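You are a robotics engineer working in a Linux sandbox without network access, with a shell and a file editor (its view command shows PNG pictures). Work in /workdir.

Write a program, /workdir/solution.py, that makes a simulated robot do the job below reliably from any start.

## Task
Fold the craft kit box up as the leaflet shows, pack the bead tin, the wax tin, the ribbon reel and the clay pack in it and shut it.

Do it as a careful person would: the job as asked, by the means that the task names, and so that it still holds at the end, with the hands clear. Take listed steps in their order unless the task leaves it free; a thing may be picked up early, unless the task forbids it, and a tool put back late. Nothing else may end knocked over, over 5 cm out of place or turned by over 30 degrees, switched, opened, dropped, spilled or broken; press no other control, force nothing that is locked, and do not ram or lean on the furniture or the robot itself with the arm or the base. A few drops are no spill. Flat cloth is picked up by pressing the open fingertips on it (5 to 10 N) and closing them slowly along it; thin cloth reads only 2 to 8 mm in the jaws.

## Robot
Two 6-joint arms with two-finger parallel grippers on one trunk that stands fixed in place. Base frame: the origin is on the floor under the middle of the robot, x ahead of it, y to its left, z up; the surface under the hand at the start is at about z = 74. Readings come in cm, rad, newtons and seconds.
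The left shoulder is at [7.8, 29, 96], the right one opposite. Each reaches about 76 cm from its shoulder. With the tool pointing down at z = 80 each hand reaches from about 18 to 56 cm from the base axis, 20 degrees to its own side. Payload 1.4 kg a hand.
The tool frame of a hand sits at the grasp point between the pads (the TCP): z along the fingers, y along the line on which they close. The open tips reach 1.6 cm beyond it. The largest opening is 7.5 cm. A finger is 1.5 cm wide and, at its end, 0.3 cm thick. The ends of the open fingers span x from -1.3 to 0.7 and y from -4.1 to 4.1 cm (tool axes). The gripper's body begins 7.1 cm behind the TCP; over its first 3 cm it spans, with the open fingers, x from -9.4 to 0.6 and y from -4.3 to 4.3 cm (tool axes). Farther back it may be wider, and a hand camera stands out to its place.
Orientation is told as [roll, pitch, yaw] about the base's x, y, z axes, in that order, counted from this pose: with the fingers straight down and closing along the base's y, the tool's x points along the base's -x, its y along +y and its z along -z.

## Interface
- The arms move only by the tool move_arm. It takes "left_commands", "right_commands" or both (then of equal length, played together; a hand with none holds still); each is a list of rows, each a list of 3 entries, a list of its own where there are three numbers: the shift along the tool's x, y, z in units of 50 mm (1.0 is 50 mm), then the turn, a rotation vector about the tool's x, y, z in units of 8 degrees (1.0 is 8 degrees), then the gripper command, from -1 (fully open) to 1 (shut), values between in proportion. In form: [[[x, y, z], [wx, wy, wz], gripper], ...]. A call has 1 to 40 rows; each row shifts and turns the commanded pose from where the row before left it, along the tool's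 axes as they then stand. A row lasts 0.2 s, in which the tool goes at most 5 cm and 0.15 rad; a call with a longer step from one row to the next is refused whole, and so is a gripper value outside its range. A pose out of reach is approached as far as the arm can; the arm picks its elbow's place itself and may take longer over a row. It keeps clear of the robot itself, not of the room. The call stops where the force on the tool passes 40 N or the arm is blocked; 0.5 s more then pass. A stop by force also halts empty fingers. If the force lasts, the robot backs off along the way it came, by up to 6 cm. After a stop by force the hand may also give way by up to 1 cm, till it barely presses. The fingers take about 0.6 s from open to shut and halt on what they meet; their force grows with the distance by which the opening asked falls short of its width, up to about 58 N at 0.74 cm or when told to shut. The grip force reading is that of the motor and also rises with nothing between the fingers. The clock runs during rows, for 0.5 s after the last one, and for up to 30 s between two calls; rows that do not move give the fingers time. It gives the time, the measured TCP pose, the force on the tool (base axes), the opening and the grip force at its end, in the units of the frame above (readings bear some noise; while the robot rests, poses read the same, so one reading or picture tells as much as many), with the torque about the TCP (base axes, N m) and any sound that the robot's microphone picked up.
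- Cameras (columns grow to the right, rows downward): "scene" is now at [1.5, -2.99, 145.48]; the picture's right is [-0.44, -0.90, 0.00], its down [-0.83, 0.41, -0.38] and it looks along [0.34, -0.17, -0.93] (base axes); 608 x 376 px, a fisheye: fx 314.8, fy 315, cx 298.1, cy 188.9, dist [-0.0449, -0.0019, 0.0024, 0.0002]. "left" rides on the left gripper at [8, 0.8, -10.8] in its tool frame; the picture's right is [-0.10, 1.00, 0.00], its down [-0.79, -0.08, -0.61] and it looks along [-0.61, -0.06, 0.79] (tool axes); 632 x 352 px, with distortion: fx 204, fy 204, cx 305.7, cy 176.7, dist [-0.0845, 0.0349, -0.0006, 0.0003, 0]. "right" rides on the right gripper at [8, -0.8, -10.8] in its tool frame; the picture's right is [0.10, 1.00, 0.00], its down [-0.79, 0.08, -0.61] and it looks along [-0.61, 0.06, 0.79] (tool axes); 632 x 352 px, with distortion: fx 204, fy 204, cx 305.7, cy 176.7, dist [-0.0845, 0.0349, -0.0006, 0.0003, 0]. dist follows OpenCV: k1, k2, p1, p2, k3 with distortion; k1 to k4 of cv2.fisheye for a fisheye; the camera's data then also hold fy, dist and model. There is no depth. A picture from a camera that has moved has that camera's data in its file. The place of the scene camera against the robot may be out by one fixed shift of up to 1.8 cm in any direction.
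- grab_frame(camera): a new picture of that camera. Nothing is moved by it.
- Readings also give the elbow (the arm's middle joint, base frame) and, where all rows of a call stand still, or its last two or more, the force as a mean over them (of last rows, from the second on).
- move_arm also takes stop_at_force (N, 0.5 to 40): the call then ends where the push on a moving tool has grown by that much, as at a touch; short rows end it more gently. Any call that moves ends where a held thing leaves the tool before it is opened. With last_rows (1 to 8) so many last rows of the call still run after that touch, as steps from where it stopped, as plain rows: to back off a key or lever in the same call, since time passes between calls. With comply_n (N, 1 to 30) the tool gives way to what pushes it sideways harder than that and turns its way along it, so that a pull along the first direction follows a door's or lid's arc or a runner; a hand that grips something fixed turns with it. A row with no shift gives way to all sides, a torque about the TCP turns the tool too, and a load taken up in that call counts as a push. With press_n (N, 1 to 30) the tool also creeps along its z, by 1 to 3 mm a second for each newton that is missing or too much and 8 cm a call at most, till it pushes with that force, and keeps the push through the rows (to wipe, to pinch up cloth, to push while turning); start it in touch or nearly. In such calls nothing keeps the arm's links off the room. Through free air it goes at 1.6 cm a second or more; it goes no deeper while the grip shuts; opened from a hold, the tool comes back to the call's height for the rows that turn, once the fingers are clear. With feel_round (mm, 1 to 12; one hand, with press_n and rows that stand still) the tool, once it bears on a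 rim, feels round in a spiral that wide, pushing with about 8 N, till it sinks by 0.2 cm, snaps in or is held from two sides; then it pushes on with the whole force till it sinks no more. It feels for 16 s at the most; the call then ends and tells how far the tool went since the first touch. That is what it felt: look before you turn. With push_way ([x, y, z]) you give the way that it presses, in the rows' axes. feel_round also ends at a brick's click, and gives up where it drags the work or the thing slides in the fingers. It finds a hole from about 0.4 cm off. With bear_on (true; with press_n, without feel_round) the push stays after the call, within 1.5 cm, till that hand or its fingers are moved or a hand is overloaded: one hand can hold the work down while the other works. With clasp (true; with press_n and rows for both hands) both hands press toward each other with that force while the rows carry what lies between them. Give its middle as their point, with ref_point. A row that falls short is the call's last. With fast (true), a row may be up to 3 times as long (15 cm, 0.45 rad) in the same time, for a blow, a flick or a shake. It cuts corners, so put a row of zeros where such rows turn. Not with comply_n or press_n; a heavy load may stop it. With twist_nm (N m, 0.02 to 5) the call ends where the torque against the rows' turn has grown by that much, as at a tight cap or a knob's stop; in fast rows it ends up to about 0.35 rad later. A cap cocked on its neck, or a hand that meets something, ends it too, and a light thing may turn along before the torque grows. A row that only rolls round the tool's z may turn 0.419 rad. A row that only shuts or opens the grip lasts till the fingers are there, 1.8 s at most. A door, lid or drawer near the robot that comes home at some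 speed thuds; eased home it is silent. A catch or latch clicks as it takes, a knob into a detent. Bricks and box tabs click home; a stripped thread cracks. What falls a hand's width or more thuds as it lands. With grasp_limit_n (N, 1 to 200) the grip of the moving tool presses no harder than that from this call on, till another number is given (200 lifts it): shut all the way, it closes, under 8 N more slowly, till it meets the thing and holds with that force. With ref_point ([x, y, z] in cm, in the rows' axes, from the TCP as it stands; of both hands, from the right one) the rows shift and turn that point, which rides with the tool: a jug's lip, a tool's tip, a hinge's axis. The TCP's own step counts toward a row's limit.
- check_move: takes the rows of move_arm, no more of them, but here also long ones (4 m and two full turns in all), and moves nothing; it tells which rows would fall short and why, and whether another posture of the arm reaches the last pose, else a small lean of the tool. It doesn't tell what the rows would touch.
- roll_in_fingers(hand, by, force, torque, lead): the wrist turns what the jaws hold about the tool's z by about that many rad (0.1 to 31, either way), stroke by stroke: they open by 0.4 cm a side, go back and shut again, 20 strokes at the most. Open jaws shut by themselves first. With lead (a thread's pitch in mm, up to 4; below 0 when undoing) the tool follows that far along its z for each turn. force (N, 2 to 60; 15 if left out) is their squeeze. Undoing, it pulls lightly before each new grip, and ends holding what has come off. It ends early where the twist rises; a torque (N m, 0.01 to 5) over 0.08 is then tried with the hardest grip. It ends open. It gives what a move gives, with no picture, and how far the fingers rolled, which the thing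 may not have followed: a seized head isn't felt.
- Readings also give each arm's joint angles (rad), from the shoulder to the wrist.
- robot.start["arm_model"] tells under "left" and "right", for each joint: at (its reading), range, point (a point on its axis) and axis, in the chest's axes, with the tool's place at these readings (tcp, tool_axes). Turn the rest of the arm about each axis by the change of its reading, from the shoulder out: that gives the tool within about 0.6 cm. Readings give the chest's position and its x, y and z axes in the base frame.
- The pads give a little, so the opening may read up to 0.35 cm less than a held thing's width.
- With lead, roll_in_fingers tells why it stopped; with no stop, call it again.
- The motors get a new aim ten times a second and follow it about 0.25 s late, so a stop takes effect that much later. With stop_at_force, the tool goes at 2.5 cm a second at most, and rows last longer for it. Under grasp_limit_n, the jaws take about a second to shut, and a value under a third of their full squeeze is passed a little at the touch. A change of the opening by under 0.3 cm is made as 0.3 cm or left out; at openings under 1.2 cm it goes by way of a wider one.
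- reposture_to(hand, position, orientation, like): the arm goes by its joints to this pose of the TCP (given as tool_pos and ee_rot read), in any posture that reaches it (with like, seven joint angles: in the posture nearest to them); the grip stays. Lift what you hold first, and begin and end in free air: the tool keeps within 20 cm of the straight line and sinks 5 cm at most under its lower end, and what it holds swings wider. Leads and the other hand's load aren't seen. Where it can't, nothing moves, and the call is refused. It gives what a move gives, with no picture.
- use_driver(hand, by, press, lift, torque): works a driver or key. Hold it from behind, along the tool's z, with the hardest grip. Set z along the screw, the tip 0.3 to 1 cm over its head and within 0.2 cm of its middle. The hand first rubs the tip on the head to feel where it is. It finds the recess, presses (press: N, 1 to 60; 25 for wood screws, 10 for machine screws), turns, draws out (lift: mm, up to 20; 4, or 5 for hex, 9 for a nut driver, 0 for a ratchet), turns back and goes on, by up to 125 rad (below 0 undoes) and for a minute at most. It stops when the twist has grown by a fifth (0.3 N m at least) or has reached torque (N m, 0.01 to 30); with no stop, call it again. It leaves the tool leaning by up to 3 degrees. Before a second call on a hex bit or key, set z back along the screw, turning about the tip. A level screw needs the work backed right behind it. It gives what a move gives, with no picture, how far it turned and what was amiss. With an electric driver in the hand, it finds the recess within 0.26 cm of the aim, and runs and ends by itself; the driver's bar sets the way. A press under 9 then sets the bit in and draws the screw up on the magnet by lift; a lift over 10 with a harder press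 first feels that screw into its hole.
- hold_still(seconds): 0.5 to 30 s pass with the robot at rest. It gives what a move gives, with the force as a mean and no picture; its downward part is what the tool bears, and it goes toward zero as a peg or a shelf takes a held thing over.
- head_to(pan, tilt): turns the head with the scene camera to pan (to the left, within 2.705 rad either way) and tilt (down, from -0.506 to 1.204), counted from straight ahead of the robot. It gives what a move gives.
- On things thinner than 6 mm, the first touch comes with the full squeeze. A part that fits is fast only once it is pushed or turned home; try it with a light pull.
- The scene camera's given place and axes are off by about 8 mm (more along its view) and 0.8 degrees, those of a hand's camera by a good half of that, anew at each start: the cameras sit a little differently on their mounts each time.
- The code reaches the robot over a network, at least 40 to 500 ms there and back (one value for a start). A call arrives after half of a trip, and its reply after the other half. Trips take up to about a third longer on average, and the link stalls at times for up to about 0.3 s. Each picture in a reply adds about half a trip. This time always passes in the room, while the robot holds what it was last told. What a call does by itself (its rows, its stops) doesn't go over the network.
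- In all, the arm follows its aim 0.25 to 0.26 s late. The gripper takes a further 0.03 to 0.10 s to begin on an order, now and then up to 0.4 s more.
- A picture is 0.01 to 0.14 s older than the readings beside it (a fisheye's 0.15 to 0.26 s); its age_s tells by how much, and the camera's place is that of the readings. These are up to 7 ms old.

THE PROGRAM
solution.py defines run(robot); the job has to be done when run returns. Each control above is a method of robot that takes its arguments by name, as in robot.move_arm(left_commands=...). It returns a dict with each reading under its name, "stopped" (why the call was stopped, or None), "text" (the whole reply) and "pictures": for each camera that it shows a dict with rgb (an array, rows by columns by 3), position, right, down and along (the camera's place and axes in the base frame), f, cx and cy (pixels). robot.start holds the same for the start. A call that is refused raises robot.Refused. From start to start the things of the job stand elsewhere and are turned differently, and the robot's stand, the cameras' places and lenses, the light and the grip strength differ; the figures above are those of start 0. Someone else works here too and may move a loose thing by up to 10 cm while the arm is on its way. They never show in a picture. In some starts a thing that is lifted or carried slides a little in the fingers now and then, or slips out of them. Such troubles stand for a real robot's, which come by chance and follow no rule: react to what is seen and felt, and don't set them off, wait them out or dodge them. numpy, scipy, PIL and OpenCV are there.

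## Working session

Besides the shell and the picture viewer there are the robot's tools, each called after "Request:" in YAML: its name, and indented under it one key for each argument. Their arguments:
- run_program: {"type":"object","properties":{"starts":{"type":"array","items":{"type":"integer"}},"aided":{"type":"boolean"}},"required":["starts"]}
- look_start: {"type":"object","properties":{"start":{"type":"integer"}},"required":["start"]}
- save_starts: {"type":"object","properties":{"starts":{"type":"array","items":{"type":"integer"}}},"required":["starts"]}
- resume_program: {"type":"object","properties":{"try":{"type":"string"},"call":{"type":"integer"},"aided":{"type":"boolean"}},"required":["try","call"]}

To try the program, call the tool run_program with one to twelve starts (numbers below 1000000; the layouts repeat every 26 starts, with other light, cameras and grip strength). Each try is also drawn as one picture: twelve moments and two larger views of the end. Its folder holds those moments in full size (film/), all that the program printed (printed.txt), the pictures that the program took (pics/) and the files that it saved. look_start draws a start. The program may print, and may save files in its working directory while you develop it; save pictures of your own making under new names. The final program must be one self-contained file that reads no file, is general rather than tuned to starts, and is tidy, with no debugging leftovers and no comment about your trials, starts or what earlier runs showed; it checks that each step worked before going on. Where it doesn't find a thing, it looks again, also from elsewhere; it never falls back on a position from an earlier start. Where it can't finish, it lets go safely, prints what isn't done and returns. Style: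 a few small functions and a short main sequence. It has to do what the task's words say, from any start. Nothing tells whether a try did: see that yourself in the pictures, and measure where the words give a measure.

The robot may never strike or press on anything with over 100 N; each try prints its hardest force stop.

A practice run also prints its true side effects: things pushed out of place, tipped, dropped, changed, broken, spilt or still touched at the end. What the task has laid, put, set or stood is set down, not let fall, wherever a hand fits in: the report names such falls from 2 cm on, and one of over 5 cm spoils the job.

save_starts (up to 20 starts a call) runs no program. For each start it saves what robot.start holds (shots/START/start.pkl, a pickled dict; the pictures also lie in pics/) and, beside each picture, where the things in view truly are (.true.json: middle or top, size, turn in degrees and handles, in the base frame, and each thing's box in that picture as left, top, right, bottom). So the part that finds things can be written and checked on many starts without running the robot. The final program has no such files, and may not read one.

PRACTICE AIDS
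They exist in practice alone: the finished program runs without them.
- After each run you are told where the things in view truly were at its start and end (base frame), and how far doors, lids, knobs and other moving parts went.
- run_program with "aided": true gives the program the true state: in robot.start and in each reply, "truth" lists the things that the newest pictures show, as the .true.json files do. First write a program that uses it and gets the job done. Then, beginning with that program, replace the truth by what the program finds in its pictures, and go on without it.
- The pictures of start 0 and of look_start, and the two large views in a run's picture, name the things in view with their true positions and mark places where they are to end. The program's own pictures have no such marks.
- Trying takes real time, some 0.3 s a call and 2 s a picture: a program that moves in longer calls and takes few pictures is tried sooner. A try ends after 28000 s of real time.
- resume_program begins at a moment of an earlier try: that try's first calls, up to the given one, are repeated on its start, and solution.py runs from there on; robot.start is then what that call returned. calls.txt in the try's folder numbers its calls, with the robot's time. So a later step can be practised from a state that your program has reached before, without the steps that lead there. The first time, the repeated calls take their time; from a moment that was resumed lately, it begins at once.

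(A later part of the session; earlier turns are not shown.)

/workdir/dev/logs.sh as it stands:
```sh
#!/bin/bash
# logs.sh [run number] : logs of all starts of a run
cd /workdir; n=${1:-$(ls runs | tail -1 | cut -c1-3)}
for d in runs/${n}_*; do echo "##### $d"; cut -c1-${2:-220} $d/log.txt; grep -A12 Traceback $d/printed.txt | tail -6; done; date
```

Request:
run_program:
  starts: [0,1,4,16]
  aided: true

```text
start 0: the program crashed; ended at 9 s after 8 calls; force stops 0; side effects: none; picture: runs/048_start0/film.png
truly, at the start (base frame, cm): craft kit box middle [37.7, 16.8, 74.1], turned -98.0 degrees; bead tin middle [58.1, -12.1, 75.3], turned 171.0 degrees; craft kit box inside top [37.9, 16.8, 74.3], turned -98.0 degrees; wax tin middle [48.6, -10.6, 75.3], turned 171.0 degrees; ribbon reel middle [56.5, -21.6, 75.3], turned 171.0 degrees; clay pack middle [47.0, -20.1, 75.3], turned 171.0 degrees; craft kit box front wall middle [27.7, 18.3, 74.1], turned to -0.0 degrees (shut 90.0, open 0.0); craft kit box wall top middle [25.0, 18.6, 74.1], turned to -0.0 degrees (shut 90.0, open 0.0); craft kit box right front ear middle [26.0, 7.3, 74.1], turned to -0.0 degrees (shut 90.0, open 0.0); craft kit box inner wall middle [22.3, 19.0, 74.1], turned to -0.0 degrees (shut 90.0, open 0.0); craft kit box right side middle [36.2, 5.9, 74.1], turned to 0.0 degrees (shut 90.0, open 0.0); supplies tray middle [52.6, -16.1, 74.5], turned 171.0 degrees; craft kit box left front ear middle [29.1, 29.2, 74.1], turned to -0.0 degrees (shut 90.0, open 0.0); craft kit box left side middle [39.3, 27.8, 74.1], turned to 0.0 degrees (shut 90.0, open 0.0); craft kit box back wall middle [47.7, 15.4, 74.1], turned to -0.0 degrees (shut 90.0, open 0.0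); craft kit box right back ear middle [46.1, 4.5, 74.1], turned to 0.0 degrees (shut 90.0, open 0.0)
truly, at the end (base frame, cm): craft kit box middle [37.7, 16.8, 74.1], turned -98.0 degrees; bead tin middle [58.1, -12.1, 75.3], turned 171.0 degrees; craft kit box inside top [37.9, 16.8, 74.3], turned -98.0 degrees; wax tin middle [48.6, -10.6, 75.3], turned 171.0 degrees; ribbon reel middle [56.5, -21.6, 75.3], turned 171.0 degrees; clay pack middle [47.0, -20.1, 75.3], turned 171.0 degrees; craft kit box left front ear middle [29.1, 29.2, 74.1], turned to -0.0 degrees (shut 90.0, open 0.0); craft kit box front wall middle [27.7, 18.3, 74.1], turned to -0.0 degrees (shut 90.0, open 0.0); craft kit box wall top middle [25.0, 18.6, 74.1], turned to -0.0 degrees (shut 90.0, open 0.0); craft kit box inner wall middle [22.3, 19.0, 74.1], turned to -0.0 degrees (shut 90.0, open 0.0); craft kit box left side middle [39.3, 27.8, 74.1], turned to 0.0 degrees (shut 90.0, open 0.0); craft kit box left back ear middle [49.2, 26.4, 74.1], turned to 0.0 degrees (shut 90.0, open 0.0); craft kit box right front ear middle [26.0, 7.3, 74.1], turned to -0.0 degrees (shut 90.0, open 0.0); craft kit box back wall middle [47.7, 15.4, 74.1], turned to -0.0 degrees (shut 90.0, open 0.0); craft kit box right side middle [36.2, 5.9, 74.1], turned to 0.0 degrees (shut 90.0, open 0.0); supplies tray middle [52.6, -16.1, 74.5], turned 171.0 degrees
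truly, parts that move: craft kit box front wall turns from 90 (shut) to 0 (open) degrees: -0 at the start, -0 to -0 on the way, -0 at the end; craft kit box wall top turns from 90 (shut) to 0 (open) degrees: -0 at the start, -0 to -0 on the way, -0 at the end; craft kit box right front ear turns from 90 (shut) to 0 (open) degrees: -0 at the start, -0 to -0 on the way, -0 at the end; craft kit box inner wall turns from 90 (shut) to 0 (open) degrees: -0 at the start, -0 to -0 on the way, -0 at the end; craft kit box right side turns from 90 (shut) to 0 (open) degrees: 0 at the start, 0 to 0 on the way, 0 at the end; craft kit box left front ear turns from 90 (shut) to 0 (open) degrees: -0 at the start, -0 to -0 on the way, -0 at the end; craft kit box left side turns from 90 (shut) to 0 (open) degrees: 0 at the start, 0 to 0 on the way, 0 at the end; craft kit box back wall turns from 90 (shut) to 0 (open) degrees: -0 at the start, -0 to -0 on the way, -0 at the end
Traceback (most recent call last):
  File "solution.py", line 1058, in run
    try: f(robot)
         ~^^^^^^^
  File "solution.py", line 1067, in run
    for flap in ('left side', 'right side'): raise_flap(job, flap, 83)
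                                             ~~~~~~~~~~^^^^^^^^^^^^^^^
  File "solution.py", line 955, in raise_flap
    plan, = job.arrange(pincers(job.box.moved(), flap))
            ~~~~~~~~~~~^^^^^^^^^^^^^^^^^^^^^^^^^^^^^^^^
  File "solution.py", line 1017, in dev_arrange
    t = time.time(); plans = _arrange(s, *a, **k); t = time.time() - t
                             ~~~~~~~~^^^^^^^^^^^^
  File "solution.py", line 858, in arrange
    box, grips, move = self.box, handles(self.box.moved(), self.packed), None
                                 ~~~~~~~^^^^^^^^^^^^^^^^^^^^^^^^^^^^^^^
  File "solution.py", line 758, in handles
    spots = [-2.5, 2.5] * (box.tilt < 5 and not packed) + [20] * (abs(box.angles['back'] - box.tilt) < 4)
                                                          ~~~~~^~~~~~~~~~~~~~~~~~~~~~~~~~~~~~~~~~~~~~~~~~
TypeError: can't multiply sequence by non-int of type 'numpy.bool'

start 1: the program crashed; ended at 8 s after 8 calls; force stops 0; side effects: none; picture: runs/048_start1/film.png
truly, at the start (base frame, cm): craft kit box middle [33.3, 11.1, 74.1], turned -47.0 degrees; bead tin middle [58.0, -7.2, 75.3], turned 36.0 degrees; craft kit box inside top [33.4, 11.2, 74.3], turned -47.0 degrees; wax tin middle [65.7, -1.6, 75.3], turned 36.0 degrees; ribbon reel middle [52.3, 0.5, 75.3], turned 36.0 degrees; clay pack middle [60.0, 6.2, 75.3], turned 36.0 degrees; craft kit box left side middle [25.7, 19.2, 74.1], turned to 0.0 degrees (shut 90.0, open 0.0); craft kit box front wall middle [25.9, 4.2, 74.1], turned to -0.0 degrees (shut 90.0, open 0.0); craft kit box back wall middle [40.6, 18.0, 74.1], turned to -0.0 degrees (shut 90.0, open 0.0); craft kit box wall top middle [23.9, 2.4, 74.1], turned to -0.0 degrees (shut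 90.0, open 0.0); craft kit box left front ear middle [18.2, 12.2, 74.1], turned to -0.0 degrees (shut 90.0, open 0.0); craft kit box left back ear middle [33.1, 26.0, 74.1], turned to 0.0 degrees (shut 90.0, open 0.0); craft kit box right side middle [40.8, 3.0, 74.1], turned to 0.0 degrees (shut 90.0, open 0.0); craft kit box inner wall middle [21.9, 0.5, 74.1], turned to -0.0 degrees (shut 90.0, open 0.0); craft kit box right front ear middle [33.3, -4.0, 74.1], turned to -0.0 degrees (shut 90.0, open 0.0); craft kit box right back ear middle [48.1, 9.8, 74.1], turned to 0.0 degrees (shut 90.0, open 0.0)
truly, at the end (base frame, cm): craft kit box middle [33.3, 11.1, 74.1], turned -47.0 degrees; bead tin middle [58.0, -7.2, 75.3], turned 36.0 degrees; craft kit box inside top [33.4, 11.2, 74.3], turned -47.0 degrees; wax tin middle [65.7, -1.6, 75.3], turned 36.0 degrees; ribbon reel middle [52.3, 0.5, 75.3], turned 36.0 degrees; clay pack middle [60.0, 6.2, 75.3], turned 36.0 degrees; craft kit box left back ear middle [33.1, 26.0, 74.1], turned to 0.0 degrees (shut 90.0, open 0.0); craft kit box left side middle [25.7, 19.2, 74.1], turned to 0.0 degrees (shut 90.0, open 0.0); craft kit box left lid wing middle [41.0, 32.0, 74.1], turned to 0.0 degrees (shut 90.0, open 0.0); craft kit box back wall middle [40.6, 18.0, 74.1], turned to -0.0 degrees (shut 90.0, open 0.0); craft kit box left front ear middle [18.2, 12.2, 74.1], turned to -0.0 degrees (shut 90.0, open 0.0); craft kit box lid middle [47.6, 24.5, 74.1], turned to -0.0 degrees (shut 90.0, open 0.0); craft kit box front wall middle [25.9, 4.2, 74.1], turned to -0.0 degrees (shut 90.0, open 0.0); craft kit box right front ear middle [33.3, -4.0, 74.1], turned to -0.0 degrees (shut 90.0, open 0.0); box folding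 leaflet middle [19.6, 59.0, 87.3], turned -47.0 degrees; craft kit box wall top middle [23.9, 2.4, 74.1], turned to -0.0 degrees (shut 90.0, open 0.0)
truly, parts that move: craft kit box left side turns from 90 (shut) to 0 (open) degrees: 0 at the start, 0 to 0 on the way, 0 at the end; craft kit box front wall turns from 90 (shut) to 0 (open) degrees: -0 at the start, -0 to -0 on the way, -0 at the end; craft kit box back wall turns from 90 (shut) to 0 (open) degrees: -0 at the start, -0 to -0 on the way, -0 at the end; craft kit box wall top turns from 90 (shut) to 0 (open) degrees: -0 at the start, -0 to -0 on the way, -0 at the end; craft kit box left front ear turns from 90 (shut) to 0 (open) degrees: -0 at the start, -0 to -0 on the way, -0 at the end; craft kit box left back ear turns from 90 (shut) to 0 (open) degrees: 0 at the start, 0 to 0 on the way, 0 at the end; craft kit box right side turns from 90 (shut) to 0 (open) degrees: 0 at the start, 0 to 0 on the way, 0 at the end; craft kit box inner wall turns from 90 (shut) to 0 (open) degrees: -0 at the start, -0 to -0 on the way, -0 at the end
Traceback (most recent call last):
  File "solution.py", line 1058, in run
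    try: f(robot)
         ~^^^^^^^
  File "solution.py", line 1067, in run
    for flap in ('left side', 'right side'): raise_flap(job, flap, 83)
                                             ~~~~~~~~~~^^^^^^^^^^^^^^^
  File "solution.py", line 955, in raise_flap
    plan, = job.arrange(pincers(job.box.moved(), flap))
            ~~~~~~~~~~~^^^^^^^^^^^^^^^^^^^^^^^^^^^^^^^^
  File "solution.py", line 1017, in dev_arrange
    t = time.time(); plans = _arrange(s, *a, **k); t = time.time() - t
                             ~~~~~~~~^^^^^^^^^^^^
  File "solution.py", line 858, in arrange
    box, grips, move = self.box, handles(self.box.moved(), self.packed), None
                                 ~~~~~~~^^^^^^^^^^^^^^^^^^^^^^^^^^^^^^^
  File "solution.py", line 758, in handles
    spots = [-2.5, 2.5] * (box.tilt < 5 and not packed) + [20] * (abs(box.angles['back'] - box.tilt) < 4)
                                                          ~~~~~^~~~~~~~~~~~~~~~~~~~~~~~~~~~~~~~~~~~~~~~~~
TypeError: can't multiply sequence by non-int of type 'numpy.bool'

start 4: the program crashed; ended at 10 s after 8 calls; force stops 0; side effects: none; picture: runs/048_start4/film.png
truly, at the start (base frame, cm): craft kit box middle [38.1, 19.3, 74.1], turned -90.0 degrees; bead tin middle [43.5, -5.7, 75.3], turned 161.0 degrees; craft kit box inside top [38.3, 19.3, 74.3], turned -90.0 degrees; wax tin middle [34.5, -2.5, 75.3], turned 161.0 degrees; ribbon reel middle [40.4, -14.7, 75.3], turned 161.0 degrees; clay pack middle [31.3, -11.6, 75.3], turned 161.0 degrees; supplies tray middle [37.4, -8.6, 74.5], turned 161.0 degrees; craft kit box front wall middle [28.1, 19.4, 74.1], turned to -0.0 degrees (shut 90.0, open 0.0); craft kit box wall top middle [25.3, 19.4, 74.1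], turned to -0.0 degrees (shut 90.0, open 0.0); craft kit box right front ear middle [27.8, 8.3, 74.1], turned to -0.0 degrees (shut 90.0, open 0.0); craft kit box inner wall middle [22.6, 19.4, 74.1], turned to 0.0 degrees (shut 90.0, open 0.0); craft kit box right side middle [38.1, 8.2, 74.1], turned to 0.0 degrees (shut 90.0, open 0.0); craft kit box left front ear middle [28.0, 30.4, 74.1], turned to -0.0 degrees (shut 90.0, open 0.0); craft kit box left side middle [38.2, 30.3, 74.1], turned to 0.0 degrees (shut 90.0, open 0.0); craft kit box right back ear middle [48.1, 8.1, 74.1], turned to 0.0 degrees (shut 90.0, open 0.0); craft kit box back wall middle [48.2, 19.2, 74.1], turned to -0.0 degrees (shut 90.0, open 0.0)
truly, at the end (base frame, cm): craft kit box middle [38.1, 19.3, 74.1], turned -90.0 degrees; bead tin middle [43.5, -5.7, 75.3], turned 161.0 degrees; craft kit box inside top [38.3, 19.3, 74.3], turned -90.0 degrees; wax tin middle [34.5, -2.5, 75.3], turned 161.0 degrees; ribbon reel middle [40.4, -14.7, 75.3], turned 161.0 degrees; clay pack middle [31.3, -11.6, 75.3], turned 161.0 degrees; craft kit box left front ear middle [28.0, 30.4, 74.1], turned to -0.0 degrees (shut 90.0, open 0.0); craft kit box front wall middle [28.1, 19.4, 74.1], turned to -0.0 degrees (shut 90.0, open 0.0); craft kit box wall top middle [25.3, 19.4, 74.1], turned to -0.0 degrees (shut 90.0, open 0.0); craft kit box left side middle [38.2, 30.3, 74.1], turned to 0.0 degrees (shut 90.0, open 0.0); craft kit box inner wall middle [22.6, 19.4, 74.1], turned to 0.0 degrees (shut 90.0, open 0.0); craft kit box left back ear middle [48.3, 30.2, 74.1], turned to 0.0 degrees (shut 90.0, open 0.0); craft kit box right front ear middle [27.8, 8.3, 74.1], turned to -0.0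 degrees (shut 90.0, open 0.0); craft kit box back wall middle [48.2, 19.2, 74.1], turned to -0.0 degrees (shut 90.0, open 0.0); supplies tray middle [37.4, -8.6, 74.5], turned 161.0 degrees; craft kit box right side middle [38.1, 8.2, 74.1], turned to 0.0 degrees (shut 90.0, open 0.0)
truly, parts that move: craft kit box front wall turns from 90 (shut) to 0 (open) degrees: -0 at the start, -0 to -0 on the way, -0 at the end; craft kit box wall top turns from 90 (shut) to 0 (open) degrees: -0 at the start, -0 to -0 on the way, -0 at the end; craft kit box right front ear turns from 90 (shut) to 0 (open) degrees: -0 at the start, -0 to -0 on the way, -0 at the end; craft kit box inner wall turns from 90 (shut) to 0 (open) degrees: 0 at the start, 0 to 0 on the way, 0 at the end; craft kit box right side turns from 90 (shut) to 0 (open) degrees: 0 at the start, 0 to 0 on the way, 0 at the end; craft kit box left front ear turns from 90 (shut) to 0 (open) degrees: -0 at the start, -0 to -0 on the way, -0 at the end; craft kit box left side turns from 90 (shut) to 0 (open) degrees: 0 at the start, 0 to 0 on the way, 0 at the end; craft kit box right back ear turns from 90 (shut) to 0 (open) degrees: 0 at the start, 0 to 0 on the way, 0 at the end
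Traceback (most recent call last):
  File "solution.py", line 1058, in run
    try: f(robot)
         ~^^^^^^^
  File "solution.py", line 1067, in run
    for flap in ('left side', 'right side'): raise_flap(job, flap, 83)
                                             ~~~~~~~~~~^^^^^^^^^^^^^^^
  File "solution.py", line 955, in raise_flap
    plan, = job.arrange(pincers(job.box.moved(), flap))
            ~~~~~~~~~~~^^^^^^^^^^^^^^^^^^^^^^^^^^^^^^^^
  File "solution.py", line 1017, in dev_arrange
    t = time.time(); plans = _arrange(s, *a, **k); t = time.time() - t
                             ~~~~~~~~^^^^^^^^^^^^
  File "solution.py", line 858, in arrange
    box, grips, move = self.box, handles(self.box.moved(), self.packed), None
                                 ~~~~~~~^^^^^^^^^^^^^^^^^^^^^^^^^^^^^^^
  File "solution.py", line 758, in handles
    spots = [-2.5, 2.5] * (box.tilt < 5 and not packed) + [20] * (abs(box.angles['back'] - box.tilt) < 4)
                                                          ~~~~~^~~~~~~~~~~~~~~~~~~~~~~~~~~~~~~~~~~~~~~~~~
TypeError: can't multiply sequence by non-int of type 'numpy.bool'

start 16: the program crashed; ended at 9 s after 8 calls; force stops 0; side effects: none; picture: runs/048_start16/film.png
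truly, at the start (base frame, cm): craft kit box middle [36.6, 17.3, 74.1], turned -123.0 degrees; bead tin middle [53.8, -19.4, 75.3], turned 140.0 degrees; craft kit box inside top [36.8, 17.2, 74.3], turned -123.0 degrees; wax tin middle [46.4, -13.2, 75.3], turned 140.0 degrees; ribbon reel middle [47.6, -26.8, 75.3], turned 140.0 degrees; clay pack middle [40.2, -20.6, 75.3], turned 140.0 degrees; craft kit box right side middle [30.7, 8.0, 74.1], turned to 0.0 degrees (shut 90.0, open 0.0); craft kit box right front ear middle [22.0, 13.5, 74.1], turned to -0.0 degrees (shut 90.0, open 0.0); craft kit box front wall middle [28.1, 22.8, 74.1], turned to -0.0 degrees (shut 90.0, open 0.0); craft kit box wall top middle [25.8, 24.2, 74.1], turned to -0.0 degrees (shut 90.0, open 0.0); craft kit box right back ear middle [39.1, 2.6, 74.1], turned to 0.0 degrees (shut 90.0, open 0.0); craft kit box back wall middle [45.1, 11.9, 74.1], turned to -0.0 degrees (shut 90.0, open 0.0); craft kit box inner wall middle [23.5, 25.7, 74.1], turned to 0.0 degrees (shut 90.0, open 0.0); craft kit box left side middle [42.6, 26.6, 74.1], turned to 0.0 degrees (shut 90.0, open 0.0); craft kit box left front ear middle [33.9, 32.2, 74.1], turned to -0.0 degrees (shut 90.0, open 0.0); craft kit box left back ear middle [51.0, 21.2, 74.1], turned to 0.0 degrees (shut 90.0, open 0.0)
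truly, at the end (base frame, cm): craft kit box middle [36.6, 17.3, 74.1], turned -123.0 degrees; bead tin middle [53.8, -19.4, 75.3], turned 140.0 degrees; craft kit box inside top [36.8, 17.2, 74.3], turned -123.0 degrees; wax tin middle [46.4, -13.2, 75.3], turned 140.0 degrees; ribbon reel middle [47.6, -26.8, 75.3], turned 140.0 degrees; clay pack middle [40.2, -20.6, 75.3], turned 140.0 degrees; craft kit box wall top middle [25.8, 24.2, 74.1], turned to -0.0 degrees (shut 90.0, open 0.0); craft kit box front wall middle [28.1, 22.8, 74.1], turned to -0.0 degrees (shut 90.0, open 0.0); craft kit box inner wall middle [23.5, 25.7, 74.1], turned to 0.0 degrees (shut 90.0, open 0.0); craft kit box left front ear middle [33.9, 32.2, 74.1], turned to -0.0 degrees (shut 90.0, open 0.0); craft kit box left side middle [42.6, 26.6, 74.1], turned to 0.0 degrees (shut 90.0, open 0.0); craft kit box right front ear middle [22.0, 13.5, 74.1], turned to -0.0 degrees (shut 90.0, open 0.0); supplies tray middle [47.0, -20.0, 74.5], turned 140.0 degrees; craft kit box right side middle [30.7, 8.0, 74.1], turned to 0.0 degrees (shut 90.0, open 0.0); craft kit box back wall middle [45.1, 11.9, 74.1], turned to -0.0 degrees (shut 90.0, open 0.0); craft kit box left back ear middle [51.0, 21.2, 74.1], turned to 0.0 degrees (shut 90.0, open 0.0)
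truly, parts that move: craft kit box right side turns from 90 (shut) to 0 (open) degrees: 0 at the start, 0 to 0 on the way, 0 at the end; craft kit box right front ear turns from 90 (shut) to 0 (open) degrees: -0 at the start, -0 to -0 on the way, -0 at the end; craft kit box front wall turns from 90 (shut) to 0 (open) degrees: -0 at the start, -0 to -0 on the way, -0 at the end; craft kit box wall top turns from 90 (shut) to 0 (open) degrees: -0 at the start, -0 to -0 on the way, -0 at the end; craft kit box right back ear turns from 90 (shut) to 0 (open) degrees: 0 at the start, 0 to 0 on the way, 0 at the end; craft kit box back wall turns from 90 (shut) to 0 (open) degrees: -0 at the start, -0 to -0 on the way, -0 at the end; craft kit box inner wall turns from 90 (shut) to 0 (open) degrees: 0 at the start, 0 to 0 on the way, 0 at the end; craft kit box left side turns from 90 (shut) to 0 (open) degrees: 0 at the start, 0 to 0 on the way, 0 at the end
Traceback (most recent call last):
  File "solution.py", line 1058, in run
    try: f(robot)
         ~^^^^^^^
  File "solution.py", line 1067, in run
    for flap in ('left side', 'right side'): raise_flap(job, flap, 83)
                                             ~~~~~~~~~~^^^^^^^^^^^^^^^
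  File "solution.py", line 955, in raise_flap
    plan, = job.arrange(pincers(job.box.moved(), flap))
            ~~~~~~~~~~~^^^^^^^^^^^^^^^^^^^^^^^^^^^^^^^^
  File "solution.py", line 1017, in dev_arrange
    t = time.time(); plans = _arrange(s, *a, **k); t = time.time() - t
                             ~~~~~~~~^^^^^^^^^^^^
  File "solution.py", line 858, in arrange
    box, grips, move = self.box, handles(self.box.moved(), self.packed), None
                                 ~~~~~~~^^^^^^^^^^^^^^^^^^^^^^^^^^^^^^^
  File "solution.py", line 758, in handles
    spots = [-2.5, 2.5] * (box.tilt < 5 and not packed) + [20] * (abs(box.angles['back'] - box.tilt) < 4)
                                                          ~~~~~^~~~~~~~~~~~~~~~~~~~~~~~~~~~~~~~~~~~~~~~~~
TypeError: can't multiply sequence by non-int of type 'numpy.bool'
```

```bash
cd /workdir; dev/logs.sh
```

```text
##### runs/048_start0
room [ 52.3 -17.8  80.4] [50.1 57.9 -5.3] [37.7 16.8 y-8] 
end real 9
         ~^^^^^^^
  File "solution.py", line 1067, in run
    for flap in ('left side', 'right side'): raise_flap(job, flap, 83)
                                             ~~~~~~~~~~^^^^^^^^^^^^^^^
  File "solution.py", line 955, in raise_flap
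    plan, = job.arrange(pincers(job.box.moved(), flap))
##### runs/048_start1
room [58.2 -0.8 36.6] [19.  58.2 43.4] [33.3 11.1 y43] 
end real 8
         ~^^^^^^^
  File "solution.py", line 1067, in run
    for flap in ('left side', 'right side'): raise_flap(job, flap, 83)
                                             ~~~~~~~~~~^^^^^^^^^^^^^^^
  File "solution.py", line 955, in raise_flap
    plan, = job.arrange(pincers(job.box.moved(), flap))
##### runs/048_start16
room [ 48.8 -19.   49.5] [54.9 58.8  0.3] [36.6 17.3 y-33] 
end real 10
         ~^^^^^^^
  File "solution.py", line 1067, in run
    for flap in ('left side', 'right side'): raise_flap(job, flap, 83)
                                             ~~~~~~~~~~^^^^^^^^^^^^^^^
  File "solution.py", line 955, in raise_flap
    plan, = job.arrange(pincers(job.box.moved(), flap))
##### runs/048_start4
room [38.  -9.8 69.2] [54.4 59.4 -5. ] [38.1 19.3 y0] 
end real 11
         ~^^^^^^^
  File "solution.py", line 1067, in run
    for flap in ('left side', 'right side'): raise_flap(job, flap, 83)
                                             ~~~~~~~~~~^^^^^^^^^^^^^^^
  File "solution.py", line 955, in raise_flap
    plan, = job.arrange(pincers(job.box.moved(), flap))
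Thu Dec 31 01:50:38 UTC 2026
```

```bash
cd /workdir; ls; ls dev dev/old; wc -l dev/*.py dev/old/*.py
```

```text
__pycache__
dev
pics
runs
shots
solution.py
start0
tmp
dev:
devlib.py
last.sh
logs.sh
mk.sh
mont.py
old
p1_motion.py
p2_model.py
p3_vision.py
p4_planning.py
p5_1flaps.py
truth.py
vt.py
x1.py

dev/old:
base0.py
base1.py
devlib.py
dry.py
e1.py
e10.py
e11.py
e12.py
e13.py
e14.py
e15.py
e16.py
e17.py
e18.py
e19.py
e2.py
e20.py
e21.py
e22.py
e23.py
e24.py
e25.py
e26.py
e27.py
e28.py
e29.py
e3.py
e30.py
e31.py
e32.py
e33.py
e34.py
e35.py
e4.py
e5.py
e6.py
e7.py
e8.py
e9.py
fit1.py
fit2.py
geo.py
kin.py
ops1.py
ops2.py
ops3.py
ops4.py
ops5.py
ops6.py
p1_motion.py
p2_model.py
p3_vision.py
top.py
vt.py
vz.py
    85 dev/devlib.py
    16 dev/mont.py
   217 dev/p1_motion.py
   150 dev/p2_model.py
   249 dev/p3_vision.py
   259 dev/p4_planning.py
    90 dev/p5_1flaps.py
    11 dev/truth.py
    13 dev/vt.py
     7 dev/x1.py
    17 dev/old/base0.py
   120 dev/old/base1.py
    59 dev/old/devlib.py
     5 dev/old/dry.py
    21 dev/old/e1.py
    30 dev/old/e10.py
    30 dev/old/e11.py
    30 dev/old/e12.py
    28 dev/old/e13.py
    32 dev/old/e14.py
    18 dev/old/e15.py
     9 dev/old/e16.py
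     8 dev/old/e17.py
     7 dev/old/e18.py
    17 dev/old/e19.py
    26 dev/old/e2.py
    20 dev/old/e20.py
    14 dev/old/e21.py
    13 dev/old/e22.py
    16 dev/old/e23.py
    22 dev/old/e24.py
    32 dev/old/e25.py
    25 dev/old/e26.py
    11 dev/old/e27.py
    12 dev/old/e28.py
    17 dev/old/e29.py
    32 dev/old/e3.py
    19 dev/old/e30.py
    18 dev/old/e31.py
    24 dev/old/e32.py
    24 dev/old/e33.py
    19 dev/old/e34.py
    16 dev/old/e35.py
    28 dev/old/e4.py
    21 dev/old/e5.py
    27 dev/old/e6.py
    38 dev/old/e7.py
    34 dev/old/e8.py
    36 dev/old/e9.py
    11 dev/old/fit1.py
    10 dev/old/fit2.py
    17 dev/old/geo.py
    49 dev/old/kin.py
    28 dev/old/ops1.py
    50 dev/old/ops2.py
    42 dev/old/ops3.py
    37 dev/old/ops4.py
    76 dev/old/ops5.py
    36 dev/old/ops6.py
   197 dev/old/p1_motion.py
   155 dev/old/p2_model.py
   169 dev/old/p3_vision.py
    11 dev/old/top.py
    26 dev/old/vt.py
    20 dev/old/vz.py
  3006 total
```

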